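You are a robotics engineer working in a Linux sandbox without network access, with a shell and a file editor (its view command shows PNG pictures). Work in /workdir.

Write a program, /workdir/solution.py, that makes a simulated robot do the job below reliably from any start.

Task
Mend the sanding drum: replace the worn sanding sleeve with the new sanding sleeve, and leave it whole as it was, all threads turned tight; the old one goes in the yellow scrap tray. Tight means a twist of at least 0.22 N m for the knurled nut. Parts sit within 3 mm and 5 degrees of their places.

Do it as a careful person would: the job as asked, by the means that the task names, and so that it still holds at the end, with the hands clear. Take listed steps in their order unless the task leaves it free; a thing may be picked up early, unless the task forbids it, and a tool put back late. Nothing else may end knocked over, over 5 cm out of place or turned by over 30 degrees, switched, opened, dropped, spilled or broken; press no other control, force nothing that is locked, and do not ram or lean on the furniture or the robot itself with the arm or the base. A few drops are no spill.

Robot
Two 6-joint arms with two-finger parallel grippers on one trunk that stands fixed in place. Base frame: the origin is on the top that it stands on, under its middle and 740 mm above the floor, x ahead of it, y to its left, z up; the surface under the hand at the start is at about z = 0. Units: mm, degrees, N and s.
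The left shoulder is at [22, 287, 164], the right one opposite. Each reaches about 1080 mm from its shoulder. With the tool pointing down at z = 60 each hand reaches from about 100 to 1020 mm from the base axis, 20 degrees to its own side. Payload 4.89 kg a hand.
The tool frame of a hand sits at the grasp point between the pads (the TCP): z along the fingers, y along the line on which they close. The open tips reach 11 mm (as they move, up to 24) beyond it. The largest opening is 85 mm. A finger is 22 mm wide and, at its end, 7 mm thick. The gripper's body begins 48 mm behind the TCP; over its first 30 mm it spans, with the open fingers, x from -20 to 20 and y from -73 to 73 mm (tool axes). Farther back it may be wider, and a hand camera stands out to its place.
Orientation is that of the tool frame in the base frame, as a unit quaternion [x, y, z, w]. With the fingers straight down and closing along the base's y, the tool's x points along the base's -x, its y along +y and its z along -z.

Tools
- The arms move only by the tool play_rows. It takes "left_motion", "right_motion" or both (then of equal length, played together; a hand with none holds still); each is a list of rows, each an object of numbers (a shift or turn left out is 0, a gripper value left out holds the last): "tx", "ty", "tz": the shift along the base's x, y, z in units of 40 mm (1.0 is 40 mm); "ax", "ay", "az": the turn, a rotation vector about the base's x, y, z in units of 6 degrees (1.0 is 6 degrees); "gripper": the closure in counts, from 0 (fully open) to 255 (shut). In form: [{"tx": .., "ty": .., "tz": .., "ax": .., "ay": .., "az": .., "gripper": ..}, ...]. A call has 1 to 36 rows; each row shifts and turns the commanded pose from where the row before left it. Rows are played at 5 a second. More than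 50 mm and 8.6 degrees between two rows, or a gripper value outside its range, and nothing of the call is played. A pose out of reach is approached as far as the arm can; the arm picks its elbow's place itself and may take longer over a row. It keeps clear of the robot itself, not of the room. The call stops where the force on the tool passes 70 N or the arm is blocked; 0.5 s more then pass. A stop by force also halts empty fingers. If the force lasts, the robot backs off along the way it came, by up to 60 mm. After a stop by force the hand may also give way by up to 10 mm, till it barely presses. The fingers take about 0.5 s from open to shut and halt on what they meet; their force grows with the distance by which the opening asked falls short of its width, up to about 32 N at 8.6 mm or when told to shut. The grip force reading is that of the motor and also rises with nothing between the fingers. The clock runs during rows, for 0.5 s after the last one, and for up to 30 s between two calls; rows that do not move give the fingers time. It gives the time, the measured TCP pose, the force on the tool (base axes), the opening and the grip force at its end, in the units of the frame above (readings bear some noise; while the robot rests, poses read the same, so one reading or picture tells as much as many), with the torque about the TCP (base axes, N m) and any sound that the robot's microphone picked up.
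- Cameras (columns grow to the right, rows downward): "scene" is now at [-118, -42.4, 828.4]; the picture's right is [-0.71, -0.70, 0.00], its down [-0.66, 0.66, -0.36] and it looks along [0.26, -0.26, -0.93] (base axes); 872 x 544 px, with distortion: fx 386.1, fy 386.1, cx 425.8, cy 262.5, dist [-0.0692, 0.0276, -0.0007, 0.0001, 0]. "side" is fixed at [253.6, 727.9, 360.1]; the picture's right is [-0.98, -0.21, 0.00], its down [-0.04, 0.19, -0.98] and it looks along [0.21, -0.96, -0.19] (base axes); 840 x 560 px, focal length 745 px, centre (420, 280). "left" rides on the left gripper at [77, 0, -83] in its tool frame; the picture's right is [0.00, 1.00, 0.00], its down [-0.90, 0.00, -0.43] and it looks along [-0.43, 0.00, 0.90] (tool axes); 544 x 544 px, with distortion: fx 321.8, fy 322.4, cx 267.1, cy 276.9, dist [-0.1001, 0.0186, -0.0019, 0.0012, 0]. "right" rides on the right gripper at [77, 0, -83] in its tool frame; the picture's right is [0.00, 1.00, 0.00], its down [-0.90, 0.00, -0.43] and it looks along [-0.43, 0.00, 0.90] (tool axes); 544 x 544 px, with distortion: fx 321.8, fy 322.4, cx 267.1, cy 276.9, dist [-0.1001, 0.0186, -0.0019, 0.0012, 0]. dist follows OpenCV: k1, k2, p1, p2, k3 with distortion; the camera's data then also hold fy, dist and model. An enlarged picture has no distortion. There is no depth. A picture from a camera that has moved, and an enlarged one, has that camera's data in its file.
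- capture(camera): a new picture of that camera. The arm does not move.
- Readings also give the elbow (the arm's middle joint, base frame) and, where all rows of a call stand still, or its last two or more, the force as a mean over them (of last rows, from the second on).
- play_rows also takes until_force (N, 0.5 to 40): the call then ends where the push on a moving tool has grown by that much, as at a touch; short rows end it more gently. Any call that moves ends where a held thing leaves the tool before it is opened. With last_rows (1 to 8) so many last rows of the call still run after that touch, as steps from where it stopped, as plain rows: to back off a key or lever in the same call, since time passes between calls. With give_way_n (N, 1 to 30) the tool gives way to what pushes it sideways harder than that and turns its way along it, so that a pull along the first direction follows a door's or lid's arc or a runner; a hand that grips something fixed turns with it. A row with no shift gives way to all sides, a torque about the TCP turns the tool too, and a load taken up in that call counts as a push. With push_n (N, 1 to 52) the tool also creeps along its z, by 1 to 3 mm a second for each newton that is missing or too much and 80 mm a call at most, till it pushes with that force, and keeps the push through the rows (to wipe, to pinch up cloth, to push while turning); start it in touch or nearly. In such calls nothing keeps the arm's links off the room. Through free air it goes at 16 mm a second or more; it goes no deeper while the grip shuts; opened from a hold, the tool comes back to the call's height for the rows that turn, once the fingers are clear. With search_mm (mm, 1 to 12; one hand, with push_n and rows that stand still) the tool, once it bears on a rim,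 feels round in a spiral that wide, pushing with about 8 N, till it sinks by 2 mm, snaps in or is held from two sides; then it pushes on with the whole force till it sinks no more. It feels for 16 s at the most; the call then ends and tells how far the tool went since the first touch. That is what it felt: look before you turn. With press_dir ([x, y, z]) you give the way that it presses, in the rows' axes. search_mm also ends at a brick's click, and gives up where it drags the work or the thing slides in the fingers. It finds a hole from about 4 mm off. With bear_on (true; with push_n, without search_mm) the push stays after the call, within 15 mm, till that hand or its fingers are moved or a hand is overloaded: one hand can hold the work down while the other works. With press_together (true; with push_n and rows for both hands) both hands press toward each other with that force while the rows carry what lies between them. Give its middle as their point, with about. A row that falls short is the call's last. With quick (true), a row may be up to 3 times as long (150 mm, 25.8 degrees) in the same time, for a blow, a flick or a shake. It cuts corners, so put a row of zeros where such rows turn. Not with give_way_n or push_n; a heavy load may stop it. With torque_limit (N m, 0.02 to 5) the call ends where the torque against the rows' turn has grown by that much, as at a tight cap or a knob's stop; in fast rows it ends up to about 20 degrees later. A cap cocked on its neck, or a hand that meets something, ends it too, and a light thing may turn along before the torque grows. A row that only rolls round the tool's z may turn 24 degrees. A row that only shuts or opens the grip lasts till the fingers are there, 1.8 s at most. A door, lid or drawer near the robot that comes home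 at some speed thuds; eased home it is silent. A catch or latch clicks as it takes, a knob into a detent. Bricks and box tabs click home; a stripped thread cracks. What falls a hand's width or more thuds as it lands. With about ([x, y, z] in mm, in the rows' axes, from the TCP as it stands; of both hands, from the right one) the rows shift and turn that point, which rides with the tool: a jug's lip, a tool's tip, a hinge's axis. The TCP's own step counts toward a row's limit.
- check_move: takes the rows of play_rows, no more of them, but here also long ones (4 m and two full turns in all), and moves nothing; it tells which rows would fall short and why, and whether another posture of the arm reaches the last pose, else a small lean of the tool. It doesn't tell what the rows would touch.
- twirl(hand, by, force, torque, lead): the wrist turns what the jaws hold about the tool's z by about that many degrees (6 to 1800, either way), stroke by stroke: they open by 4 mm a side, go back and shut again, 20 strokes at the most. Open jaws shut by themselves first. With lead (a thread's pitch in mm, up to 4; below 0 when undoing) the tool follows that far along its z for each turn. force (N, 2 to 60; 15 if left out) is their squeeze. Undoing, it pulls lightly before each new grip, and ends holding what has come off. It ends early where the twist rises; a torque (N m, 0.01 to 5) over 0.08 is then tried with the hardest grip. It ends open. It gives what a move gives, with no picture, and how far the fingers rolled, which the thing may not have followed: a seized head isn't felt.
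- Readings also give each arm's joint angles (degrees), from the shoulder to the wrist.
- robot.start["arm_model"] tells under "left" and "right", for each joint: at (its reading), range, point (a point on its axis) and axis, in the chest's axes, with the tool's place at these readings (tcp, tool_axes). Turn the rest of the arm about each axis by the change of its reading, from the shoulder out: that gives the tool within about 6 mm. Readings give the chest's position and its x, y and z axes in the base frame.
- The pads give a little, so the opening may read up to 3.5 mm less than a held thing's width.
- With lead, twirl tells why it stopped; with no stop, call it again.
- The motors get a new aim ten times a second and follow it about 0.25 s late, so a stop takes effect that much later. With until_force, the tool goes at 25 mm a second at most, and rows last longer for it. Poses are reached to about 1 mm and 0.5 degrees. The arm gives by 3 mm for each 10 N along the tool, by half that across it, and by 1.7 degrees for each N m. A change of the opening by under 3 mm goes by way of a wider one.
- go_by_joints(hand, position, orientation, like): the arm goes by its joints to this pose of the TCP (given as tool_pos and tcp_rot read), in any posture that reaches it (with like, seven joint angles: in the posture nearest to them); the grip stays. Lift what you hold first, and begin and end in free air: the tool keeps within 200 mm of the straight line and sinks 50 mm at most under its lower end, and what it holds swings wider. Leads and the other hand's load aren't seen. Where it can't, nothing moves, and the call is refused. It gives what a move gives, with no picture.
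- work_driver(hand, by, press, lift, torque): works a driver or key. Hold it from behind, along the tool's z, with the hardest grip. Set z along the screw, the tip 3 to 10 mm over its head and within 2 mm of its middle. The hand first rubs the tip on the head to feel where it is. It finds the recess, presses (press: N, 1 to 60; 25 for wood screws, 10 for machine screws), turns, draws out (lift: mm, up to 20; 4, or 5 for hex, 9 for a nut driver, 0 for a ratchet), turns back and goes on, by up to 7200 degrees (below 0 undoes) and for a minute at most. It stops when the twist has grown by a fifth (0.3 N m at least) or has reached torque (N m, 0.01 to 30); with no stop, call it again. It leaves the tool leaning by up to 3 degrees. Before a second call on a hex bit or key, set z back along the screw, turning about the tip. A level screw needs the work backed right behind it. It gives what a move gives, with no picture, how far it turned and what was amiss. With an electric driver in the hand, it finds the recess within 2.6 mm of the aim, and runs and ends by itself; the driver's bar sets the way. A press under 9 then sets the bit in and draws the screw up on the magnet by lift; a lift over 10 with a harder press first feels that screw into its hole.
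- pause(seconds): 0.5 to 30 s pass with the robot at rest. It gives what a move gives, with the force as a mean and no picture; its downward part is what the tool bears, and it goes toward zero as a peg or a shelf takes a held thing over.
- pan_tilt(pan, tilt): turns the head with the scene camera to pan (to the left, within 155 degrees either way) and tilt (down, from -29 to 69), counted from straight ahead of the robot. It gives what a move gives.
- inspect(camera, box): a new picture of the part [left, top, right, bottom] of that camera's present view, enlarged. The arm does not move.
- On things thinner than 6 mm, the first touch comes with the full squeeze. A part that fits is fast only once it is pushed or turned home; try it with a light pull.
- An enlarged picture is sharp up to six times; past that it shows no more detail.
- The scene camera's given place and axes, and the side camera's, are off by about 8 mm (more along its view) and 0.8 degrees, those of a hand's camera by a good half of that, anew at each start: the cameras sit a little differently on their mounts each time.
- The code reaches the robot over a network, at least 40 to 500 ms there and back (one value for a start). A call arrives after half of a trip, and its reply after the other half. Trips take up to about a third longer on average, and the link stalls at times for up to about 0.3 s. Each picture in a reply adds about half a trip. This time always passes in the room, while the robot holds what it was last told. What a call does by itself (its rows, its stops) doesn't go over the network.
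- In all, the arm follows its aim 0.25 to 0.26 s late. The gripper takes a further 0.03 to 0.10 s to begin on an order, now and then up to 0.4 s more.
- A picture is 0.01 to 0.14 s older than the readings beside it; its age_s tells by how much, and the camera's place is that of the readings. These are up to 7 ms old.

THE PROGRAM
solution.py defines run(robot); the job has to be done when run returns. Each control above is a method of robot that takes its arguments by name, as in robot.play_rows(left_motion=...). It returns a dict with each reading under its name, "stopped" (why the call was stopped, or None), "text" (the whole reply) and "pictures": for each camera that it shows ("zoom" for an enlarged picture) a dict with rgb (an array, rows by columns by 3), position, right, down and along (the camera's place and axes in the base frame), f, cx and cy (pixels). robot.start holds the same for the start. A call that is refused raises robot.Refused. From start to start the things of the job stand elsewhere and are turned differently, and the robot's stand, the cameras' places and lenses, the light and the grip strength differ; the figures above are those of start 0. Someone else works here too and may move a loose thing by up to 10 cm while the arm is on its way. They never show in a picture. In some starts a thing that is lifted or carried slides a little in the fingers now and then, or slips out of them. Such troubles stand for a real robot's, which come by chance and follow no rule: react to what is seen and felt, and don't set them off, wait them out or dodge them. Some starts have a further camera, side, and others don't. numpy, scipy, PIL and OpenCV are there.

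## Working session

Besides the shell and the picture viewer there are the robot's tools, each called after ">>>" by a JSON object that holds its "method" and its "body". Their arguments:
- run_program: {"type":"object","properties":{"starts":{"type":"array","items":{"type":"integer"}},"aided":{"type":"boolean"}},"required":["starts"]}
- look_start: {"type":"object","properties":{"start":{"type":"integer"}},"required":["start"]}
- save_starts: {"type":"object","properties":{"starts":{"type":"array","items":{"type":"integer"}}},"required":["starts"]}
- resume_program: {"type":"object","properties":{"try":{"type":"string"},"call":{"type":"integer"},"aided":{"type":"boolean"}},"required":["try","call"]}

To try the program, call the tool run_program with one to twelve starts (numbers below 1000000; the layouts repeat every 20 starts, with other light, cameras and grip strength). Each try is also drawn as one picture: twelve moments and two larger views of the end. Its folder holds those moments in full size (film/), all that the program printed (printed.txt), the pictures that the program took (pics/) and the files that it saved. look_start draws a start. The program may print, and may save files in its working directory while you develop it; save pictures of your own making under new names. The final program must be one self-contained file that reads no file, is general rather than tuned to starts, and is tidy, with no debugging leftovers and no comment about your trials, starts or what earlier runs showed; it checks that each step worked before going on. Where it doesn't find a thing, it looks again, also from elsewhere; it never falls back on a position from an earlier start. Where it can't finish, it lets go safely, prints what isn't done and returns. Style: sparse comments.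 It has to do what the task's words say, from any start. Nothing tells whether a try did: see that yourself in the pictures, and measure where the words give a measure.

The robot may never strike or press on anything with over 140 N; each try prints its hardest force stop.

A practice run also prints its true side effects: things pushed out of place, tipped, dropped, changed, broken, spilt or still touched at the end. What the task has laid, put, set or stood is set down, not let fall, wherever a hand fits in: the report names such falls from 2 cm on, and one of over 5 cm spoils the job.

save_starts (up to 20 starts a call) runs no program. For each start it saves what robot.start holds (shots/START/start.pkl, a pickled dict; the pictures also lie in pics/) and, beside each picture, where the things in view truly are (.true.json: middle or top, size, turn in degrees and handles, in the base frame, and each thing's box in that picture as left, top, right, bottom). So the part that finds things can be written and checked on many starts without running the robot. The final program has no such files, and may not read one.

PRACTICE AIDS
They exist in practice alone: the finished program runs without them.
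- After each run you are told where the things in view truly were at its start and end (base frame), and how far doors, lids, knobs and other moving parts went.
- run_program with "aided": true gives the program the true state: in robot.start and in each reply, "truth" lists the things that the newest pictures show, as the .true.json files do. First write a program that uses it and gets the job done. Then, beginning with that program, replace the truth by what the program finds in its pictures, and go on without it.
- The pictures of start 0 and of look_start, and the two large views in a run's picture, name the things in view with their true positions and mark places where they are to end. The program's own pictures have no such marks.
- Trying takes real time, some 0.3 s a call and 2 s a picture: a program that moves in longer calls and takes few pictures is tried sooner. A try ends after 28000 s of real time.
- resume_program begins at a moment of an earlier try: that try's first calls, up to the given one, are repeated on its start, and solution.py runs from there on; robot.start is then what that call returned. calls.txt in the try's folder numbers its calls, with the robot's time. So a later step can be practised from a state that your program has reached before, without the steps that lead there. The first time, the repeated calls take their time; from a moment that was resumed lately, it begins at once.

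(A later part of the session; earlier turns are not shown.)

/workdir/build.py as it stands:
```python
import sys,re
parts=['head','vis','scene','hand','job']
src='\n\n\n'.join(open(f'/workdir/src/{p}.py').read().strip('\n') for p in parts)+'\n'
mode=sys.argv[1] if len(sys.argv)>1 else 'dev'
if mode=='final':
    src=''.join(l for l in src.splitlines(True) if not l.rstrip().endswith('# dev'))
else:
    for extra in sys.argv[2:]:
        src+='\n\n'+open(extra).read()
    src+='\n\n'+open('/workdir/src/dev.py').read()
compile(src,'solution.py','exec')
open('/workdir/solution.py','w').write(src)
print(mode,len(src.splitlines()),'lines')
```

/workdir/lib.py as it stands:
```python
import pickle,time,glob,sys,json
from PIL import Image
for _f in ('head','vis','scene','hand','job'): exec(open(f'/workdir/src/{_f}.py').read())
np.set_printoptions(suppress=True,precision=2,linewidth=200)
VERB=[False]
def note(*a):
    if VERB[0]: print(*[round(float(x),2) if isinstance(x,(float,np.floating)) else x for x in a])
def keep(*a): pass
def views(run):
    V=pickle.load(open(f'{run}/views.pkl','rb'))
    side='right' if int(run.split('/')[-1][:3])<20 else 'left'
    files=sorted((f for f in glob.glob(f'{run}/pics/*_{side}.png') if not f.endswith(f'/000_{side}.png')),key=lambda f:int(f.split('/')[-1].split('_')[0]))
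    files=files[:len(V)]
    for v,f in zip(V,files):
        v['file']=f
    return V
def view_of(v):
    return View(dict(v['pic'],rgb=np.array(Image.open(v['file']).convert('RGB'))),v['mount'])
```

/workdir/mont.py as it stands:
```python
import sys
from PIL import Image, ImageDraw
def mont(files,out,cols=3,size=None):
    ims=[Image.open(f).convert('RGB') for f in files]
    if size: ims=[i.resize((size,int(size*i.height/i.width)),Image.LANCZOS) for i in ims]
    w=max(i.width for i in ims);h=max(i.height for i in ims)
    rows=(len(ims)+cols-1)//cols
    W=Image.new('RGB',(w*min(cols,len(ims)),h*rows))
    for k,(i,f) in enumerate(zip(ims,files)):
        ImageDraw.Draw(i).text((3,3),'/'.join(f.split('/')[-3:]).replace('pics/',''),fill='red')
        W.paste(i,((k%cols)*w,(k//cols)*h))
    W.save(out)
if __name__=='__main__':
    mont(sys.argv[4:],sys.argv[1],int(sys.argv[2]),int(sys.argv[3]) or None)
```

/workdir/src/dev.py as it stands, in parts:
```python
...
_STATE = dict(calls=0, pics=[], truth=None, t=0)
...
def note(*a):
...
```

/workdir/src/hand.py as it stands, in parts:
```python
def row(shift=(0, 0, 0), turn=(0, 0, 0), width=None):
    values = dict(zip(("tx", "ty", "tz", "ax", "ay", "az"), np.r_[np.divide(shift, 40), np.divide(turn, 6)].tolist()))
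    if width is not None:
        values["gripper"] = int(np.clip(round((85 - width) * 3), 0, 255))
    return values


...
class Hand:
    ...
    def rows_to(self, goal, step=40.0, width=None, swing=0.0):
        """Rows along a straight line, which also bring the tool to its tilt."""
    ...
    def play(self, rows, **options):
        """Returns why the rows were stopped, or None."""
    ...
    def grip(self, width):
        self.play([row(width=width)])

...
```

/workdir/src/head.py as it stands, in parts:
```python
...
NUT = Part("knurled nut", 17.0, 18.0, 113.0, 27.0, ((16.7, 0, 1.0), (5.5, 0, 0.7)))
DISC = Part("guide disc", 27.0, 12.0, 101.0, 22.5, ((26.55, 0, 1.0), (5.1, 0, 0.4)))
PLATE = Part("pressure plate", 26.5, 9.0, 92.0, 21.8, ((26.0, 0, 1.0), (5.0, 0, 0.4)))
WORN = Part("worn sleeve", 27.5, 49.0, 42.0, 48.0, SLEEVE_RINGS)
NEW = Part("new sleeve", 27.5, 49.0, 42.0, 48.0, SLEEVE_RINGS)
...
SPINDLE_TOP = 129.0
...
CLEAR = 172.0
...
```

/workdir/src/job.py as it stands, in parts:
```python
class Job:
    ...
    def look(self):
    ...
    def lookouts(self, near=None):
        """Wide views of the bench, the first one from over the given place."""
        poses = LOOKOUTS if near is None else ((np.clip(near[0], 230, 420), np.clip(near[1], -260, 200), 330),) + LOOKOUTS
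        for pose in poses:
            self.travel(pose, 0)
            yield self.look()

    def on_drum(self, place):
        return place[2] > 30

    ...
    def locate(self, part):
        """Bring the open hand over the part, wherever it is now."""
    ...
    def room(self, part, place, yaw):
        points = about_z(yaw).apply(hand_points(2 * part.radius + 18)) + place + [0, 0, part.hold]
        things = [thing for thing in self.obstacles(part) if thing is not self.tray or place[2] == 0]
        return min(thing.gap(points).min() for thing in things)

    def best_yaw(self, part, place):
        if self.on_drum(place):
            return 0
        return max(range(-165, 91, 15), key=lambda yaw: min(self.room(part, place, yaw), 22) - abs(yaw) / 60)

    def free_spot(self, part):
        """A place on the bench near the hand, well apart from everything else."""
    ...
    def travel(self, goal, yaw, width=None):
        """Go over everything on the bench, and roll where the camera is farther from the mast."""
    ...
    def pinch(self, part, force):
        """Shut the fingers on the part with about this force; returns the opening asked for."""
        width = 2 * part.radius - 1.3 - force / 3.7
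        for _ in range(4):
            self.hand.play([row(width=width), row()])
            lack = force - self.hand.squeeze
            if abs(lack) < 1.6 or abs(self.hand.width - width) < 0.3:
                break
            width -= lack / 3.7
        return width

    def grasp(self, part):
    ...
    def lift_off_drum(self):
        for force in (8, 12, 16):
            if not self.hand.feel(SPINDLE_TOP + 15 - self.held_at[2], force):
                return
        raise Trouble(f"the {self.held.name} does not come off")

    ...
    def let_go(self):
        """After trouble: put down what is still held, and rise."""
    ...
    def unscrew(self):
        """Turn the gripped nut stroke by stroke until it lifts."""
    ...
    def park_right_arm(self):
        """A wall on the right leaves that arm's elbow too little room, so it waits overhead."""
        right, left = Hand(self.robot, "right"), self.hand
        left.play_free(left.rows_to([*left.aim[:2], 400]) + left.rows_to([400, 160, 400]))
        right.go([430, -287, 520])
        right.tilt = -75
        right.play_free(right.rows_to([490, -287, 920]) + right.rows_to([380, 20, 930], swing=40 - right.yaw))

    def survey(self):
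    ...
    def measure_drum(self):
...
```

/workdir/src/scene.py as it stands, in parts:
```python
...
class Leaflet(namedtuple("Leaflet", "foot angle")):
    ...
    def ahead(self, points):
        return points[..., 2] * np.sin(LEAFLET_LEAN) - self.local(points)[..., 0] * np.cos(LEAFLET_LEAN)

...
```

```bash
cd /workdir; python3 - <<'E'
from lib import *
V=views('runs/016_start28')
for t in V[13]['truth']: print(t)
for t in V[0]['truth']: print(t)
V=views('runs/020_start34')
import os
os.system(f"python3 mont.py v/a.png 3 544 {V[29]['file']} {V[33]['file']} {V[30]['file']}")
E
```

```text
{'name': 'new sanding sleeve', 'centre': [188.0, -118.0, 25.0], 'size': [55.0, 55.0, 49.0], 'yaw': 101.0, 'tilt': 0, 'foot_top_z': [0.0, 49.0]}
{'name': 'pressure plate', 'centre': [200.0, 32.0, 97.0], 'size': [53.0, 53.0, 9.0], 'yaw': -90.0, 'tilt': 0, 'foot_top_z': [92.0, 101.0]}
{'name': 'guide disc', 'centre': [200.0, 32.0, 107.0], 'size': [54.0, 54.0, 12.0], 'yaw': -90.0, 'tilt': 0, 'foot_top_z': [101.0, 113.0]}
{'name': 'knurled nut', 'centre': [335.0, 173.0, 13.0], 'size': [34.0, 34.0, 18.0], 'yaw': 29.0, 'tilt': 30, 'foot_top_z': [-7.0, 32.0]}
{'name': 'worn sanding sleeve', 'centre': [200.0, 32.0, 67.0], 'size': [55.0, 55.0, 49.0], 'yaw': -90.0, 'tilt': 0, 'foot_top_z': [42.0, 91.0]}
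{'name': 'drum scrap', 'top': [220.0, -268.0, 4.0], 'size': [134.0, 104.0], 'yaw': -90.0}
{'name': 'leaflet', 'centre': [439.0, 140.0, 133.0], 'size': [420.0, 193.0, 265.0], 'yaw': -96.0, 'tilt': 0, 'foot_top_z': [0.0, 265.0]}
{'name': 'new sanding sleeve', 'centre': [188.0, -118.0, 25.0], 'size': [55.0, 55.0, 49.0], 'yaw': 101.0, 'tilt': 0, 'foot_top_z': [0.0, 49.0]}
{'name': 'pressure plate', 'centre': [200.0, 32.0, 97.0], 'size': [53.0, 53.0, 9.0], 'yaw': -90.0, 'tilt': 0, 'foot_top_z': [92.0, 101.0]}
{'name': 'guide disc', 'centre': [200.0, 32.0, 107.0], 'size': [54.0, 54.0, 12.0], 'yaw': -90.0, 'tilt': 0, 'foot_top_z': [101.0, 113.0]}
{'name': 'knurled nut', 'centre': [200.0, 32.0, 122.0], 'size': [34.0, 34.0, 18.0], 'yaw': -90.0, 'tilt': 0, 'foot_top_z': [113.0, 131.0]}
{'name': 'worn sanding sleeve', 'centre': [200.0, 32.0, 67.0], 'size': [55.0, 55.0, 49.0], 'yaw': -90.0, 'tilt': 0, 'foot_top_z': [42.0, 91.0]}
{'name': 'drum scrap', 'top': [220.0, -268.0, 4.0], 'size': [134.0, 104.0], 'yaw': -90.0}
{'name': 'leaflet', 'centre': [437.0, 140.0, 133.0], 'size': [420.0, 193.0, 265.0], 'yaw': -96.0, 'tilt': 0, 'foot_top_z': [0.0, 265.0]}
{'name': 'yellow scrap tray', 'centre': [220.0, -268.0, 15.0], 'size': [140.0, 110.0, 30.0], 'yaw': -90.0, 'tilt': 0, 'foot_top_z': [0.0, 30.0]}
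```

View /workdir/v/a.png

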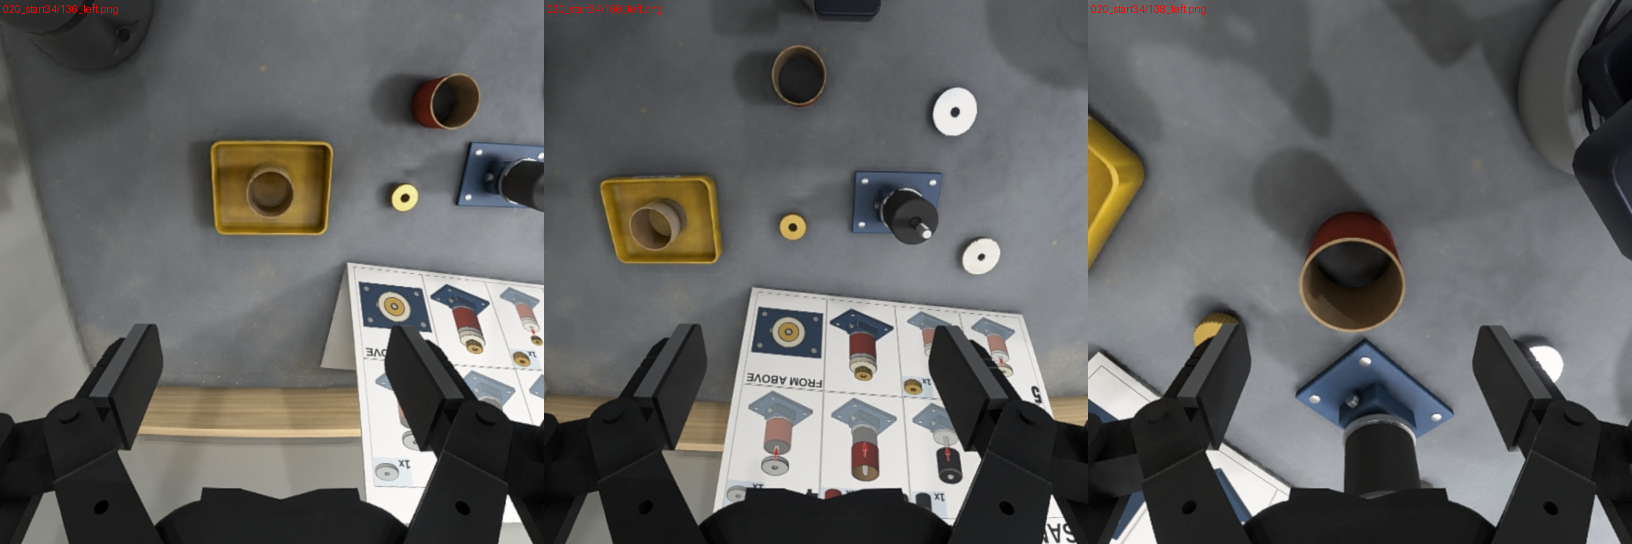

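```bash
cd /workdir; python3 - <<'E'
def sub(f,a,b,n=1):
    s=open(f).read(); assert s.count(a)>=1,(f,a); open(f,'w').write(s.replace(a,b) if n==0 else s.replace(a,b,n))
J='src/job.py'
sub(J,'''        """Shut the fingers on the part with about this force; returns the opening asked for."""
        width = 2 * part.radius - 1.3 - force / 3.7
        for _ in range(4):
            self.hand.play([row(width=width), row()])
            lack = force - self.hand.squeeze
            if abs(lack) < 1.6 or abs(self.hand.width - width) < 0.3:
                break
            width -= lack / 3.7
        return width
''','''        """Shut the fingers on the part with about this force."""
        hand, width = self.hand, 2 * part.radius - 1.3 - force / 3.7
        for _ in range(6):
            hand.play([row(width=width), row()])
            if 0.75 * force < hand.squeeze < 1.4 * force or abs(hand.width - width) < 0.3:
                return
            width -= np.clip((force - hand.squeeze) / 6, -1, 1)
''')
E
cat > exp.py <<'E'
TN = {NUT.name: "knurled nut", DISC.name: "guide disc", PLATE.name: "pressure plate", WORN.name: "worn sanding sleeve", NEW.name: "new sanding sleeve"}
def true_of(part):
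    return next((t for t in _STATE["truth"] or [] if t["name"] == TN[part.name]), None)

def drop(job, part, goal, rng):
    hand = job.hand
    level = max(CLEAR, SPINDLE_TOP + 14 - job.held_at[2])
    rows = hand.rows_to([*hand.aim[:2], level]) + [row()]
    first = 1 if len(rows) > 3 else 2
    rows += hand.rows_to([*goal[:2], level]) + [row(), row()]
    k = int(rng.integers(first, len(rows) - 1))
    rows = [dict(r) for r in rows]
    rows[k].update(gripper=row(width=2 * part.radius + 5)["gripper"])
    hand.play(rows)
    job.held = None
    hand.grip(85)
    job.robot.pause(seconds=2)
    t = None
    n0 = len(_STATE["pics"])
    for i, view in enumerate(job.lookouts(hand.aim)):
        t = true_of(part) or t
        if t and i >= 1:
            break
    if t is None:
        note("DROP", part.name, "lost"); return False
    c = np.array(t["centre"])
    note("DROP", part.name, k, len(rows), "from", goal, "to", c, t["yaw"], t["tilt"], "pic", n0, len(_STATE["pics"]))
    if not (150 < c[0] < 480 and -300 < c[1] < 230) or job.leaflet.ahead(np.r_[c[:2], 0]) < 0:
        return False
    for dy in (-45, 45):
        job.travel([c[0], c[1] + dy, 172], 0, 85)
        job.look()
    t = true_of(part) or t
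    flat = min(t["tilt"], 180 - t["tilt"]) < 2
    job.places[part] = np.r_[c[:2], 0.0 if c[2] - part.height / 2 < 6 else c[2] - part.height / 2]
    return flat and c[2] - part.height / 2 < 2 and job.room(part, job.places[part], job.best_yaw(part, job.places[part])) > 8

def run(robot):
    job = Job(robot)
    rng = np.random.default_rng(int(abs(robot.start["left_tool_pos"][0]) * 10))
    job.park_right_arm(); job.survey(); job.measure_drum()
    for part in (NUT, DISC, PLATE, NEW, WORN):
        try:
            for i in range(4):
                on = job.on_drum(job.locate(part))
                job.grasp(part)
                if on:
                    if part is NUT: job.unscrew()
                    job.lift_off_drum()
                    goal = job.tray.centre if part is WORN else job.free_spot(part)[0]
                else:
                    away = job.hand.aim[:2] - job.axis
                    goal = job.axis + away / np.linalg.norm(away) * 50 if np.linalg.norm(away) > 125 else job.free_spot(part)[0]
                if not drop(job, part, goal, rng):
                    break
        except Trouble as e:
            note("trouble", e)
            job.let_go()
E
python3 build.py dev exp.py
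```

```text
dev 976 lines
```

>>> {"method": "run_program", "body": {"starts": [40,41,42,43,44,45,46,47,49,50,53,59], "aided": true}}

```text
start 40: the program ran to its end; ended at 366 s after 216 calls; force stops 0; side effects: drum sleeve worn was dropped, not set down; picture: runs/021_start40/film.png
truly, at the start (base frame, mm): new sanding sleeve middle [213.0, -61.0, 25.0], turned 165.0 degrees; pressure plate middle [250.0, 32.0, 97.0], turned -90.0 degrees; guide disc middle [250.0, 32.0, 107.0], turned -90.0 degrees; knurled nut middle [250.0, 32.0, 122.0], turned -90.0 degrees; worn sanding sleeve middle [250.0, 32.0, 67.0], turned -90.0 degrees; drum scrap top [270.0, -268.0, 4.0], turned -90.0 degrees; leaflet middle [441.0, -12.0, 133.0], turned -91.0 degrees; yellow scrap tray middle [270.0, -268.0, 15.0], turned -90.0 degrees
truly, at the end (base frame, mm): rubber drum middle [250.0, 32.0, 67.0], turned -90.0 degrees; new sanding sleeve middle [223.0, -117.0, 27.0], turned -178.0 degrees; pressure plate middle [221.0, -27.0, 12.0], turned -56.0 degrees; guide disc middle [249.0, 127.0, 6.0], turned 39.0 degrees; knurled nut middle [-59.0, 572.0, 17.0], turned -54.0 degrees; worn sanding sleeve middle [315.0, -46.0, 27.0], turned -69.0 degrees; drum scrap top [270.0, -268.0, 4.0], turned -90.0 degrees; leaflet middle [441.0, -12.0, 133.0], turned -91.0 degrees; yellow scrap tray middle [270.0, -268.0, 15.0], turned -90.0 degrees
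t 366.1 calls 216

start 41: the program ran to its end; ended at 274 s after 161 calls; force stops 0; side effects: none; picture: runs/021_start41/film.png
truly, at the start (base frame, mm): new sanding sleeve middle [351.0, -24.0, 25.0], turned 33.0 degrees; pressure plate middle [350.0, 82.0, 97.0], turned -90.0 degrees; guide disc middle [350.0, 82.0, 107.0], turned -90.0 degrees; knurled nut middle [350.0, 82.0, 122.0], turned -90.0 degrees; worn sanding sleeve middle [350.0, 82.0, 67.0], turned -90.0 degrees; drum scrap top [370.0, -218.0, 4.0], turned -90.0 degrees; leaflet middle [570.0, 149.0, 133.0], turned -85.0 degrees; yellow scrap tray middle [370.0, -218.0, 15.0], turned -90.0 degrees
truly, at the end (base frame, mm): new sanding sleeve middle [373.0, -5.0, 25.0], turned 36.0 degrees; pressure plate middle [350.0, 82.0, 97.0], turned -90.0 degrees; guide disc middle [350.0, 82.0, 107.0], turned -85.0 degrees; knurled nut middle [350.0, 82.0, 131.0], turned 54.0 degrees; worn sanding sleeve middle [350.0, 82.0, 67.0], turned -90.0 degrees; drum scrap top [370.0, -218.0, 4.0], turned -90.0 degrees
t 274.0 calls 161

start 42: the program crashed; ended at 34 s after 19 calls; force stops 0; side effects: none; picture: runs/021_start42/film.png
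truly, at the start (base frame, mm): new sanding sleeve middle [390.0, -116.0, 25.0], turned -114.0 degrees; pressure plate middle [350.0, 32.0, 97.0], turned -90.0 degrees; guide disc middle [350.0, 32.0, 107.0], turned -90.0 degrees; knurled nut middle [350.0, 32.0, 122.0], turned -90.0 degrees; worn sanding sleeve middle [350.0, 32.0, 67.0], turned -90.0 degrees; drum scrap top [370.0, -268.0, 4.0], turned -90.0 degrees; leaflet middle [577.0, -2.0, 133.0], turned -88.0 degrees; yellow scrap tray middle [370.0, -268.0, 15.0], turned -90.0 degrees
truly, at the end (base frame, mm): new sanding sleeve middle [390.0, -116.0, 25.0], turned -114.0 degrees; pressure plate middle [350.0, 32.0, 97.0], turned -90.0 degrees; guide disc middle [350.0, 32.0, 107.0], turned -90.0 degrees; knurled nut middle [350.0, 32.0, 122.0], turned -90.0 degrees; worn sanding sleeve middle [350.0, 32.0, 67.0], turned -90.0 degrees; drum scrap top [370.0, -268.0, 4.0], turned -90.0 degrees; leaflet middle [577.0, -2.0, 133.0], turned -88.0 degrees; yellow scrap tray middle [370.0, -268.0, 15.0], turned -90.0 degrees
t 33.4 calls 19
Traceback (most recent call last):
  File "solution.py", line 972, in run
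    _run(_Proxy(robot))
    ~~~~^^^^^^^^^^^^^^^
  File "solution.py", line 875, in run
    job.park_right_arm(); job.survey(); job.measure_drum()
                                        ~~~~~~~~~~~~~~~~^^
  File "solution.py", line 705, in measure_drum
    self.mount, self.axis = fit_mount(views, self.axis)
                            ~~~~~~~~~^^^^^^^^^^^^^^^^^^
  File "solution.py", line 156, in fit_mount
    raise Trouble("the views of the drum do not agree")
<run_path>.Trouble: the views of the drum do not agree

start 43: the program ran to its end; ended at 526 s after 274 calls; force stops 0; side effects: drum sleeve worn was dropped, not set down; drum plate was dropped, not set down; drum nut was dropped, not set down; picture: runs/021_start43/film.png
truly, at the start (base frame, mm): new sanding sleeve middle [418.0, -66.0, 25.0], turned 157.0 degrees; pressure plate middle [350.0, 32.0, 97.0], turned -90.0 degrees; guide disc middle [350.0, 32.0, 107.0], turned -90.0 degrees; knurled nut middle [350.0, 32.0, 122.0], turned -90.0 degrees; worn sanding sleeve middle [350.0, 32.0, 67.0], turned -90.0 degrees; drum scrap top [332.0, -208.0, 4.0], turned 122.0 degrees; leaflet middle [591.0, 79.0, 133.0], turned -92.0 degrees; yellow scrap tray middle [332.0, -208.0, 15.0], turned 122.0 degrees
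truly, at the end (base frame, mm): rubber drum middle [350.0, 32.0, 67.0], turned -89.0 degrees; new sanding sleeve middle [408.0, -115.0, 25.0], turned 153.0 degrees; pressure plate middle [377.0, 106.0, 9.0], turned -76.0 degrees; guide disc middle [301.0, 125.0, 6.0], turned -90.0 degrees; knurled nut middle [275.0, 28.0, 9.0], turned -180.0 degrees; worn sanding sleeve middle [276.0, -76.0, 25.0], turned -82.0 degrees; drum scrap top [332.0, -208.0, 4.0], turned 122.0 degrees; yellow scrap tray middle [332.0, -208.0, 15.0], turned 122.0 degrees; leaflet middle [591.0, 79.0, 133.0], turned -92.0 degrees
t 525.0 calls 274

start 44: the program ran to its end; ended at 611 s after 307 calls; force stops 0; side effects: drum sleeve worn was dropped, not set down; drum nut was dropped, not set down; drum plate was dropped, not set down; picture: runs/021_start44/film.png
truly, at the start (base frame, mm): new sanding sleeve middle [241.0, -184.0, 25.0], turned 172.0 degrees; pressure plate middle [350.0, -18.0, 97.0], turned -90.0 degrees; guide disc middle [350.0, -18.0, 107.0], turned -90.0 degrees; knurled nut middle [350.0, -18.0, 122.0], turned -90.0 degrees; worn sanding sleeve middle [350.0, -18.0, 67.0], turned -90.0 degrees; drum scrap top [370.0, -318.0, 4.0], turned -90.0 degrees; leaflet middle [578.0, 50.0, 133.0], turned -88.0 degrees; yellow scrap tray middle [370.0, -318.0, 15.0], turned -90.0 degrees
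truly, at the end (base frame, mm): rubber drum middle [350.0, -18.0, 67.0], turned -90.0 degrees; new sanding sleeve middle [67.0, -209.0, 27.0], turned 19.0 degrees; pressure plate middle [289.0, -46.0, 9.0], turned -90.0 degrees; guide disc middle [360.0, -120.0, 6.0], turned -90.0 degrees; knurled nut middle [213.0, 23.0, 9.0], turned 71.0 degrees; worn sanding sleeve middle [352.0, -74.0, 37.0], turned -144.0 degrees; drum scrap top [370.0, -318.0, 4.0], turned -90.0 degrees; leaflet middle [578.0, 50.0, 133.0], turned -88.0 degrees; yellow scrap tray middle [370.0, -318.0, 15.0], turned -90.0 degrees
t 609.8 calls 307

start 45: the program ran to its end; ended at 530 s after 289 calls; force stops 0; side effects: drum sleeve worn was dropped, not set down; drum nut was dropped, not set down; drum plate was dropped, not set down; picture: runs/021_start45/film.png
truly, at the start (base frame, mm): new sanding sleeve middle [357.0, -66.0, 25.0], turned 127.0 degrees; pressure plate middle [300.0, 82.0, 97.0], turned -90.0 degrees; guide disc middle [300.0, 82.0, 107.0], turned -90.0 degrees; knurled nut middle [300.0, 82.0, 122.0], turned -90.0 degrees; worn sanding sleeve middle [300.0, 82.0, 67.0], turned -90.0 degrees; drum scrap top [320.0, -218.0, 4.0], turned -90.0 degrees; leaflet middle [561.0, 157.0, 133.0], turned -89.0 degrees; yellow scrap tray middle [320.0, -218.0, 15.0], turned -90.0 degrees
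truly, at the end (base frame, mm): rubber drum middle [300.0, 82.0, 67.0], turned -89.0 degrees; new sanding sleeve middle [260.0, -33.0, 27.0], turned 38.0 degrees; pressure plate middle [223.0, 52.0, 5.0], turned -78.0 degrees; guide disc middle [227.0, -73.0, 6.0], turned -92.0 degrees; knurled nut middle [15.0, 318.0, 9.0], turned -178.0 degrees; worn sanding sleeve middle [384.0, 55.0, 25.0], turned -14.0 degrees; drum scrap top [320.0, -218.0, 4.0], turned -90.0 degrees; leaflet middle [561.0, 157.0, 133.0], turned -89.0 degrees; yellow scrap tray middle [320.0, -218.0, 15.0], turned -90.0 degrees
t 530.1 calls 289

start 46: the program crashed; ended at 466 s after 266 calls; force stops 0; side effects: drum nut on the floor; drum sleeve worn was dropped, not set down; picture: runs/021_start46/film.png
truly, at the start (base frame, mm): new sanding sleeve middle [306.0, -83.0, 25.0], turned -76.0 degrees; pressure plate middle [300.0, 82.0, 97.0], turned -90.0 degrees; guide disc middle [300.0, 82.0, 107.0], turned -90.0 degrees; knurled nut middle [300.0, 82.0, 122.0], turned -90.0 degrees; worn sanding sleeve middle [300.0, 82.0, 67.0], turned -90.0 degrees; drum scrap top [320.0, -218.0, 4.0], turned -90.0 degrees; leaflet middle [492.0, 117.0, 133.0], turned -90.0 degrees; yellow scrap tray middle [320.0, -218.0, 15.0], turned -90.0 degrees
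truly, at the end (base frame, mm): rubber drum middle [300.0, 82.0, 67.0], turned -90.0 degrees; new sanding sleeve middle [298.0, -77.0, 25.0], turned -70.0 degrees; pressure plate middle [200.0, 20.0, 5.0], turned -90.0 degrees; guide disc middle [234.0, 102.0, 10.0], turned -80.0 degrees; knurled nut middle [-1188.0, -286.0, -723.0], turned 18.0 degrees; worn sanding sleeve middle [343.0, -21.0, 27.0], turned -36.0 degrees; drum scrap top [320.0, -218.0, 4.0], turned -90.0 degrees; leaflet middle [492.0, 117.0, 133.0], turned -90.0 degrees; yellow scrap tray middle [320.0, -218.0, 15.0], turned -90.0 degrees
t 465.2 calls 266
Traceback (most recent call last):
  File "solution.py", line 973, in run
    if "truth" in robot.start and _STATE.get("job") and _STATE["job"].places.get(NUT, [0, 0, 0])[2] == NUT.seat and _STATE["step"] == "take the hand away":
                                                                                                                    ~~~~~~^^^^^^^^
KeyError: 'step'

start 47: the program ran to its end; ended at 502 s after 248 calls; force stops 0; side effects: drum sleeve worn was dropped, not set down; drum nut was dropped, not set down; drum plate was dropped, not set down; picture: runs/021_start47/film.png
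truly, at the start (base frame, mm): new sanding sleeve middle [191.0, -25.0, 25.0], turned -59.0 degrees; pressure plate middle [300.0, 82.0, 97.0], turned -90.0 degrees; guide disc middle [300.0, 82.0, 107.0], turned -90.0 degrees; knurled nut middle [300.0, 82.0, 122.0], turned -90.0 degrees; worn sanding sleeve middle [300.0, 82.0, 67.0], turned -90.0 degrees; drum scrap top [332.0, -117.0, 4.0], turned 111.0 degrees; leaflet middle [551.0, 97.0, 133.0], turned -89.0 degrees; yellow scrap tray middle [332.0, -117.0, 15.0], turned 111.0 degrees
truly, at the end (base frame, mm): rubber drum middle [300.0, 82.0, 67.0], turned -90.0 degrees; new sanding sleeve middle [229.0, 45.0, 27.0], turned -29.0 degrees; pressure plate middle [182.0, 57.0, 5.0], turned -91.0 degrees; guide disc middle [337.0, 163.0, 10.0], turned -89.0 degrees; knurled nut middle [174.0, 184.0, 9.0], turned -150.0 degrees; worn sanding sleeve middle [357.0, -141.0, 31.0], turned -154.0 degrees; drum scrap top [332.0, -117.0, 4.0], turned 111.0 degrees; yellow scrap tray middle [332.0, -117.0, 15.0], turned 111.0 degrees; leaflet middle [551.0, 97.0, 133.0], turned -89.0 degrees
t 501.0 calls 248

start 49: the program ran to its end; ended at 375 s after 181 calls; force stops 0; side effects: drum sleeve worn was dropped, not set down; drum plate was dropped, not set down; drum nut was dropped, not set down; picture: runs/021_start49/film.png
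truly, at the start (base frame, mm): new sanding sleeve middle [378.0, 153.0, 25.0], turned 62.0 degrees; pressure plate middle [350.0, 32.0, 97.0], turned -90.0 degrees; guide disc middle [350.0, 32.0, 107.0], turned -90.0 degrees; knurled nut middle [350.0, 32.0, 122.0], turned -90.0 degrees; worn sanding sleeve middle [350.0, 32.0, 67.0], turned -90.0 degrees; drum scrap top [259.0, -161.0, 4.0], turned -108.0 degrees; leaflet middle [592.0, 33.0, 133.0], turned -85.0 degrees
truly, at the end (base frame, mm): rubber drum middle [350.0, 32.0, 67.0], turned -90.0 degrees; new sanding sleeve middle [375.0, 94.0, 30.0], turned 61.0 degrees; pressure plate middle [306.0, 126.0, 5.0], turned -55.0 degrees; guide disc middle [264.0, 53.0, 6.0], turned -90.0 degrees; knurled nut middle [372.0, -34.0, 10.0], turned 24.0 degrees; worn sanding sleeve middle [265.0, -152.0, 29.0], turned -90.0 degrees; drum scrap top [259.0, -161.0, 4.0], turned -108.0 degrees; yellow scrap tray middle [259.0, -161.0, 15.0], turned -108.0 degrees; leaflet middle [592.0, 33.0, 133.0], turned -85.0 degrees
t 374.3 calls 181

start 50: the program crashed; ended at 401 s after 185 calls; force stops 0; side effects: drum sleeve worn was dropped, not set down; drum nut was dropped, not set down; drum plate was dropped, not set down; picture: runs/021_start50/film.png
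truly, at the start (base frame, mm): new sanding sleeve middle [290.0, -48.0, 25.0], turned 66.0 degrees; pressure plate middle [300.0, 82.0, 97.0], turned -90.0 degrees; guide disc middle [300.0, 82.0, 107.0], turned -90.0 degrees; knurled nut middle [300.0, 82.0, 122.0], turned -90.0 degrees; worn sanding sleeve middle [300.0, 82.0, 67.0], turned -90.0 degrees; drum scrap top [320.0, -218.0, 4.0], turned -90.0 degrees; leaflet middle [503.0, 177.0, 133.0], turned -89.0 degrees; yellow scrap tray middle [320.0, -218.0, 15.0], turned -90.0 degrees
truly, at the end (base frame, mm): rubber drum middle [300.0, 82.0, 67.0], turned -90.0 degrees; new sanding sleeve middle [207.0, -57.0, 25.0], turned 65.0 degrees; pressure plate middle [247.0, 50.0, 23.0], turned -90.0 degrees; guide disc middle [210.0, 106.0, 6.0], turned -89.0 degrees; knurled nut middle [238.0, 54.0, 9.0], turned 56.0 degrees; worn sanding sleeve middle [313.0, -66.0, 25.0], turned -90.0 degrees; drum scrap top [320.0, -218.0, 4.0], turned -90.0 degrees; yellow scrap tray middle [320.0, -218.0, 15.0], turned -90.0 degrees; leaflet middle [503.0, 177.0, 133.0], turned -89.0 degrees
t 400.2 calls 185
Traceback (most recent call last):
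  File "solution.py", line 973, in run
    if "truth" in robot.start and _STATE.get("job") and _STATE["job"].places.get(NUT, [0, 0, 0])[2] == NUT.seat and _STATE["step"] == "take the hand away":
                                                                                                                    ~~~~~~^^^^^^^^
KeyError: 'step'

start 53: the program ran to its end; ended at 304 s after 181 calls; force stops 0; side effects: none; picture: runs/021_start53/film.png
truly, at the start (base frame, mm): new sanding sleeve middle [303.0, -31.0, 25.0], turned -86.0 degrees; pressure plate middle [350.0, 82.0, 97.0], turned -90.0 degrees; guide disc middle [350.0, 82.0, 107.0], turned -90.0 degrees; knurled nut middle [350.0, 82.0, 122.0], turned -90.0 degrees; worn sanding sleeve middle [350.0, 82.0, 67.0], turned -90.0 degrees; drum scrap top [370.0, -218.0, 4.0], turned -90.0 degrees; leaflet middle [583.0, 63.0, 133.0], turned -89.0 degrees; yellow scrap tray middle [370.0, -218.0, 15.0], turned -90.0 degrees
truly, at the end (base frame, mm): new sanding sleeve middle [305.0, -36.0, 25.0], turned -83.0 degrees; pressure plate middle [350.0, 82.0, 97.0], turned -90.0 degrees; guide disc middle [350.0, 82.0, 107.0], turned -90.0 degrees; knurled nut middle [350.0, 82.0, 131.0], turned 59.0 degrees; worn sanding sleeve middle [350.0, 82.0, 67.0], turned -90.0 degrees; drum scrap top [370.0, -218.0, 4.0], turned -90.0 degrees
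t 304.2 calls 181

start 59: the program crashed; ended at 400 s after 193 calls; force stops 0; side effects: drum sleeve worn was dropped, not set down; picture: runs/021_start59/film.png
truly, at the start (base frame, mm): new sanding sleeve middle [443.0, -18.0, 25.0], turned -105.0 degrees; pressure plate middle [350.0, 32.0, 97.0], turned -90.0 degrees; guide disc middle [350.0, 32.0, 107.0], turned -90.0 degrees; knurled nut middle [350.0, 32.0, 122.0], turned -90.0 degrees; worn sanding sleeve middle [350.0, 32.0, 67.0], turned -90.0 degrees; drum scrap top [328.0, -193.0, 4.0], turned -112.0 degrees; leaflet middle [605.0, 13.0, 133.0], turned -93.0 degrees; yellow scrap tray middle [328.0, -193.0, 15.0], turned -112.0 degrees
truly, at the end (base frame, mm): rubber drum middle [350.0, 32.0, 67.0], turned -89.0 degrees; new sanding sleeve middle [423.0, -81.0, 27.0], turned -145.0 degrees; pressure plate middle [257.0, -38.0, 14.0], turned -87.0 degrees; guide disc middle [254.0, 59.0, 6.0], turned -90.0 degrees; knurled nut middle [276.0, -5.0, 9.0], turned 44.0 degrees; worn sanding sleeve middle [295.0, -222.0, 29.0], turned 51.0 degrees; drum scrap top [328.0, -193.0, 4.0], turned -112.0 degrees; yellow scrap tray middle [328.0, -193.0, 15.0], turned -112.0 degrees; leaflet middle [605.0, 13.0, 133.0], turned -93.0 degrees
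t 399.1 calls 193
Traceback (most recent call last):
  File "solution.py", line 973, in run
    if "truth" in robot.start and _STATE.get("job") and _STATE["job"].places.get(NUT, [0, 0, 0])[2] == NUT.seat and _STATE["step"] == "take the hand away":
                                                                                                                    ~~~~~~^^^^^^^^
KeyError: 'step'
```

```bash
cd /workdir; for d in runs/021_*; do echo "== $d"; grep -E "^DROP|^trouble" $d/log.txt | sed 's/from.*to//; s/\.00//g'; done
```

```text
== runs/021_start40
DROP knurled nut 5 8  [157 98 9] 63 0 pic 10 12
DROP knurled nut 2 8  [-59 572 17] -54 90 pic 16 18
DROP guide disc 5 8  [251 167 6] -91 0 pic 20 22
DROP guide disc 8 10  [249 127 6] 39 0 pic 26 28
DROP pressure plate 2 10  [221 -27 12] -56 16 pic 32 34
DROP new sleeve 3 10  [206 -93 25] 165 0 pic 40 42
DROP new sleeve 1 10  [206 -92 25] 163 0 pic 46 48
DROP new sleeve 6 10  [227 -109 27] -177 90 pic 52 54
DROP worn sleeve 4 12  [315 -46 27] -69 90 pic 58 60
== runs/021_start41
DROP knurled nut 2 8  [350 82 131] 54 0 pic 10 12
trouble the guide disc does not come off
trouble the pressure plate is not between the fingers
DROP new sleeve 7 9  [383 -65 25] 36 0 pic 21 23
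DROP new sleeve 6 10  [373 -5 25] 36 0 pic 27 29
trouble the worn sleeve is nowhere to be seen
== runs/021_start42
== runs/021_start43
DROP knurled nut 3 8  [275 28 9] -180 180 pic 10 12
DROP guide disc 4 8  [301 125 6] -90 0 pic 16 18
DROP pressure plate 6 8  [408 187 5] -89 0 pic 22 24
DROP pressure plate 7 10  [377 106 9] -76 11 pic 28 30
DROP new sleeve 4 8  [417 -67 25] 154 0 pic 34 36
DROP new sleeve 1 8  [416 -66 25] 155 0 pic 40 42
DROP new sleeve 3 8  [416 -66 25] 157 0 pic 46 48
DROP new sleeve 3 10  [408 -115 25] 153 0 pic 54 56
DROP worn sleeve 4 11  [341 -51 25] -89 0 pic 60 62
DROP worn sleeve 6 10  [290 -70 25] -85 0 pic 66 68
DROP worn sleeve 3 8  [276 -75 25] -83 0 pic 72 74
DROP worn sleeve 2 10  [276 -76 25] -82 0 pic 78 80
== runs/021_start44
DROP knurled nut 5 8  [227 19 9] 51 0 pic 10 12
DROP knurled nut 5 9  [237 15 9] 54 0 pic 16 18
DROP knurled nut 5 8  [213 22 9] 66 0 pic 22 24
DROP knurled nut 1 10  [213 23 9] 71 0 pic 28 30
DROP guide disc 5 8  [381 -169 6] -90 0 pic 34 36
DROP guide disc 3 10  [380 -169 6] -90 0 pic 40 42
DROP guide disc 2 10  [377 -169 6] -90 0 pic 46 48
DROP guide disc 7 10  [359 -119 6] -91 0 pic 52 54
DROP pressure plate 5 8  [223 -79 5] -90 0 pic 58 60
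DROP pressure plate 7 10  [289 -46 9] -90 10 pic 64 66
DROP new sleeve 6 11  [279 -128 25] 169 0 pic 70 72
DROP new sleeve 7 10  [67 -209 27] 19 90 pic 76 78
DROP worn sleeve 7 12  [362 -220 25] -90 0 pic 80 82
DROP worn sleeve 9 11  [352 -74 37] -144 85 pic 86 88
== runs/021_start45
DROP knurled nut 5 8  [192 114 9] 53 0 pic 10 12
DROP knurled nut 6 8  [15 318 9] -178 0 pic 16 18
DROP guide disc 6 8  [232 -67 6] -90 0 pic 20 22
DROP guide disc 2 10  [229 -66 6] -90 0 pic 26 28
DROP guide disc 3 10  [226 -71 6] -90 0 pic 32 34
DROP guide disc 3 10  [227 -73 6] -92 0 pic 38 40
DROP pressure plate 5 8  [177 24 5] -90 0 pic 44 46
DROP pressure plate 6 10  [223 52 5] -78 0 pic 50 52
DROP new sleeve 8 10  [261 -33 27] 37 90 pic 56 58
DROP worn sleeve 7 12  [312 -106 25] -90 0 pic 62 64
DROP worn sleeve 5 11  [313 -102 25] -91 0 pic 68 70
DROP worn sleeve 7 11  [385 48 25] -10 180 pic 74 76
DROP worn sleeve 5 10  [384 55 25] -14 180 pic 80 82
trouble the arm did not get there (it fell short)
== runs/021_start46
trouble the arm did not get there (it fell short)
DROP guide disc 5 8  [174 116 6] -90 0 pic 12 14
DROP guide disc 7 10  [244 95 11] -86 11 pic 18 20
DROP pressure plate 2 8  [205 28 5] -92 0 pic 24 26
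DROP pressure plate 3 8  [206 28 5] -93 0 pic 30 32
DROP pressure plate 5 8  [199 22 5] -96 0 pic 36 38
DROP pressure plate 1 8  [200 20 5] -90 0 pic 42 44
DROP new sleeve 6 10  [304 -22 25] -74 0 pic 48 50
DROP new sleeve 7 9  [299 -77 25] -71 0 pic 54 56
DROP new sleeve 3 10  [297 -76 25] -71 0 pic 60 62
DROP new sleeve 3 10  [298 -77 25] -71 0 pic 66 68
DROP worn sleeve 6 12  [343 -21 27] -36 90 pic 72 74
== runs/021_start47
DROP knurled nut 5 8  [204 149 9] 48 0 pic 10 12
DROP knurled nut 5 8  [174 184 9] -150 180 pic 16 18
DROP guide disc 4 8  [337 163 10] -89 9 pic 22 24
DROP pressure plate 4 8  [189 73 5] -90 0 pic 28 30
DROP pressure plate 3 9  [188 73 5] -90 0 pic 34 36
DROP pressure plate 4 8  [181 59 5] -90 0 pic 40 42
DROP pressure plate 2 8  [182 57 5] -91 0 pic 46 48
DROP new sleeve 2 10  [191 -25 25] -58 0 pic 52 54
DROP new sleeve 5 10  [199 -17 25] -58 0 pic 58 60
DROP new sleeve 8 10  [229 45 27] -29 90 pic 64 66
DROP worn sleeve 6 10  [357 -141 31] -154 90 pic 70 72
== runs/021_start49
DROP knurled nut 6 8  [372 -34 10] 24 6 pic 10 12
DROP guide disc 4 8  [264 53 6] -90 0 pic 16 18
DROP pressure plate 5 8  [284 141 5] -90 0 pic 22 24
DROP pressure plate 7 9  [284 219 5] 74 180 pic 28 30
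DROP pressure plate 9 11  [306 126 5] -55 0 pic 34 36
DROP new sleeve 6 9  [375 94 30] 61 12 pic 41 43
DROP worn sleeve 7 10  [265 -152 29] -90 0 pic 47 49
== runs/021_start50
trouble the arm did not get there (it fell short)
DROP guide disc 4 8  [210 106 6] -89 0 pic 12 14
DROP pressure plate 5 8  [187 8 5] -89 0 pic 18 20
DROP pressure plate 5 10  [187 8 5] -91 0 pic 24 26
DROP pressure plate 7 10  [247 50 23] -90 0 pic 30 32
DROP new sleeve 5 10  [291 -35 25] 62 0 pic 36 38
trouble the new sleeve is not between the fingers
DROP worn sleeve 6 12  [313 -66 25] -90 0 pic 44 46
== runs/021_start53
DROP knurled nut 2 8  [350 82 131] 57 0 pic 12 14
trouble the part slipped out of the fingers
trouble the pressure plate is not between the fingers
DROP new sleeve 3 8  [303 -33 25] -83 0 pic 23 25
DROP new sleeve 1 8  [303 -33 25] -84 0 pic 29 31
DROP new sleeve 3 8  [302 -35 25] -85 0 pic 35 37
DROP new sleeve 4 9  [305 -36 25] -83 0 pic 41 43
trouble the worn sleeve is nowhere to be seen
== runs/021_start59
trouble the arm did not get there (it fell short)
DROP guide disc 4 8  [254 59 6] -90 0 pic 12 14
DROP pressure plate 4 8  [257 -38 14] -87 22 pic 18 20
DROP new sleeve 7 9  [426 -91 25] -103 0 pic 24 26
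DROP new sleeve 2 10  [426 -91 25] -101 0 pic 30 32
DROP new sleeve 8 10  [417 -80 25] 166 180 pic 36 38
DROP new sleeve 6 10  [423 -81 27] -145 90 pic 42 44
DROP worn sleeve 6 10  [295 -222 29] 51 180 pic 48 50
```

```bash
cd /workdir; grep -v "^PIC" runs/021_start42/log.txt | cut -c1-200 | tail -42; for s in 46 50 59 45; do grep -B3 "fell short" runs/021_start$s/log.txt | cut -c1-330 | grep -v ^PIC; done; python3 - <<'E'
from lib import *
V=views('runs/021_start42')
import os
os.system("python3 mont.py v/a.png 4 400 "+' '.join(v['file'] for v in V))
E
```

```text
  #1 play_ left_mo=9 t=2.5 p=401.5 161.9 399.7 e=0.0 0.0 0.0 F=-1.4 0.4 0.5 Mz=0.01 w=85.1 ff=0.0  
  #2 play_ right_m=10 t=5.2 p=401.5 161.9 399.8 e=0.0 0.0 0.0 F=-0.2 0.0 -0.1 Mz=0.01 w=85.1 ff=0.0  
  #3 play_ right_m=24 t=10.7 p=401.4 162.1 399.8 e=0.0 0.0 0.0 F=0.3 0.2 0.1 Mz=-0.02 w=85.1 ff=0.0  
  #4 play_ left_mo=10 t=13.4 p=311.0 -58.6 400.0 e=0.0 0.0 0.0 F=-0.2 -0.3 0.1 Mz=0.0 w=85.1 ff=0.1  
drum? [355.77 42.55] 0.53 0.65
bench? new sleeve [396.52 -111.66] 0.65 True
   rim 1.00 red 0.86
survey [[378.60 -268.01] [75.89 58.92] -89.24 0 30] [[491.21 30.30] 1.50] [355.77 42.55] [396.52 -111.66 0.00]
  #6 play_ left_mo=8 t=17.4 p=355.9 42.6 291.3 e=0.0 0.0 0.0 F=-0.3 -0.3 0.1 Mz=0.0 w=85.1 ff=0.1  
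  #8 play_ left_mo=7 t=19.8 p=365.2 87.0 185.2 e=0.0 0.0 0.0 F=-0.5 0.5 0.0 Mz=0.03 w=85.1 ff=0.1  
  #10 play_ left_mo=7 t=22.2 p=364.9 -3.9 185.6 e=0.0 0.0 0.0 F=0.2 0.8 -0.9 Mz=-0.03 w=85.1 ff=0.0  
  #12 play_ left_mo=12 t=25.6 p=355.2 42.4 184.6 e=-0.2 -0.1 -120.1 F=0.1 0.9 0.3 Mz=-0.01 w=85.1 ff=0.0  
  #14 play_ left_mo=11 t=28.8 p=355.2 42.4 184.7 e=-0.1 -0.1 -0.1 F=0.2 -0.2 0.1 Mz=-0.02 w=85.1 ff=0.1  
  #16 play_ left_mo=10 t=31.8 p=355.4 42.5 185.8 e=-0.0 -0.2 99.9 F=1.3 0.3 -0.7 Mz=0.02 w=85.1 ff=0.0  
  #18 play_ left_mo=3 t=33.4 p=357.3 41.4 145.3 e=-0.0 -0.2 99.9 F=-0.4 -0.3 0.5 Mz=0.02 w=85.1 ff=0.0  
cal 14 [[[356.94 36.99] 0.49]]
cal 14 [[[359.80 31.80] 0.35]]
cal 14 [[[357.51 39.48] 0.34]]
cal 14 [[[345.29 31.39] 0.18]]
cal 14 [[[359.75 37.19] 0.41]]
cal 14 [[[343.95 41.43] 0.30]]
cal 14 [[[345.56 32.48] 0.22]]
cal 3 []
cal 3 [[[351.97 33.01] 0.53]]
cal 3 []
cal 3 []
cal 3 [[[352.68 34.17] 0.57]]
cal 3 []
cal 3 []
cal 3 [[[350.91 38.26] 0.65]]
cal 3 [[[350.75 36.86] 0.62]]
cal 3 [[[350.47 37.58] 0.61]]
cal 3 []
cal 3 [[[350.70 37.06] 0.58]]
cal 3 []
cal 3 []
mount [0.00 -5.89 12.27 0.44 -0.51 0.54] axis [349.53 35.37] misses [0.01 0.05 0.06 -0.06 -0.06 0.05 -0.01 -0.04]
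  #50 play_ left_mo=1 t=121.3 p=229.0 45.2 173.7 e=0.2 -0.2 129.0 F=0.1 -0.2 -0.6 Mz=0.0 w=85.0 ff=0.2  [heard: thud]
  #51 pause seconds=2 t=124.0 p=229.0 45.2 173.7 e=0.2 -0.2 129.0 F=0.7 0.4 0.0 Mz=0.0 w=85.0 ff=0.1  [heard: thud]
  #52 play_ left_mo=15 t=127.7 p=278.5 46.0 331.1 e=0.1 -0.2 -0.2 F=0.6 -0.4 -0.2 Mz=0.01 w=85.0 ff=0.0  
trouble the arm did not get there (it fell short)
  #50 play_ left_mo=1 t=138.2 p=229.3 47.5 173.2 e=0.0 -0.1 129.0 F=0.1 -0.4 -0.4 Mz=-0.02 w=85.3 ff=0.0  [heard: thud]
  #51 pause seconds=2 t=141.1 p=229.3 47.5 173.2 e=0.0 -0.1 129.0 F=0.2 -1.3 -1.1 Mz=-0.01 w=85.3 ff=0.0  
  #52 play_ left_mo=15 t=145.1 p=277.7 46.6 330.0 e=-0.0 0.1 -0.1 F=-1.1 0.7 0.0 Mz=0.0 w=85.3 ff=0.0  
trouble the arm did not get there (it fell short)
  #51 play_ left_mo=1 t=133.2 p=267.0 -9.6 173.3 e=0.3 -0.0 127.3 F=0.5 0.8 1.0 Mz=0.03 w=85.3 ff=0.0  
  #52 pause seconds=2 t=136.0 p=267.0 -9.6 173.3 e=0.3 -0.0 127.3 F=-0.7 0.0 0.5 Mz=0.01 w=85.3 ff=0.0  
  #53 play_ left_mo=14 t=139.7 p=266.7 -10.3 330.5 e=-0.0 0.1 -0.5 F=-0.4 -0.1 0.5 Mz=-0.02 w=85.3 ff=0.0  
trouble the arm did not get there (it fell short)
DROP worn sleeve 5 10 from [380 -40 0] to [384.00 55.00 25.00] -14.00 180 pic 80 82
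  #286 play_ left_mo=11 t=526.4 p=383.6 13.1 164.4 e=0.0 0.0 0.1 F=0.3 -0.2 0.3 Mz=0.02 w=85.3 ff=0.1  
trouble the arm did not get there (it fell short)
```

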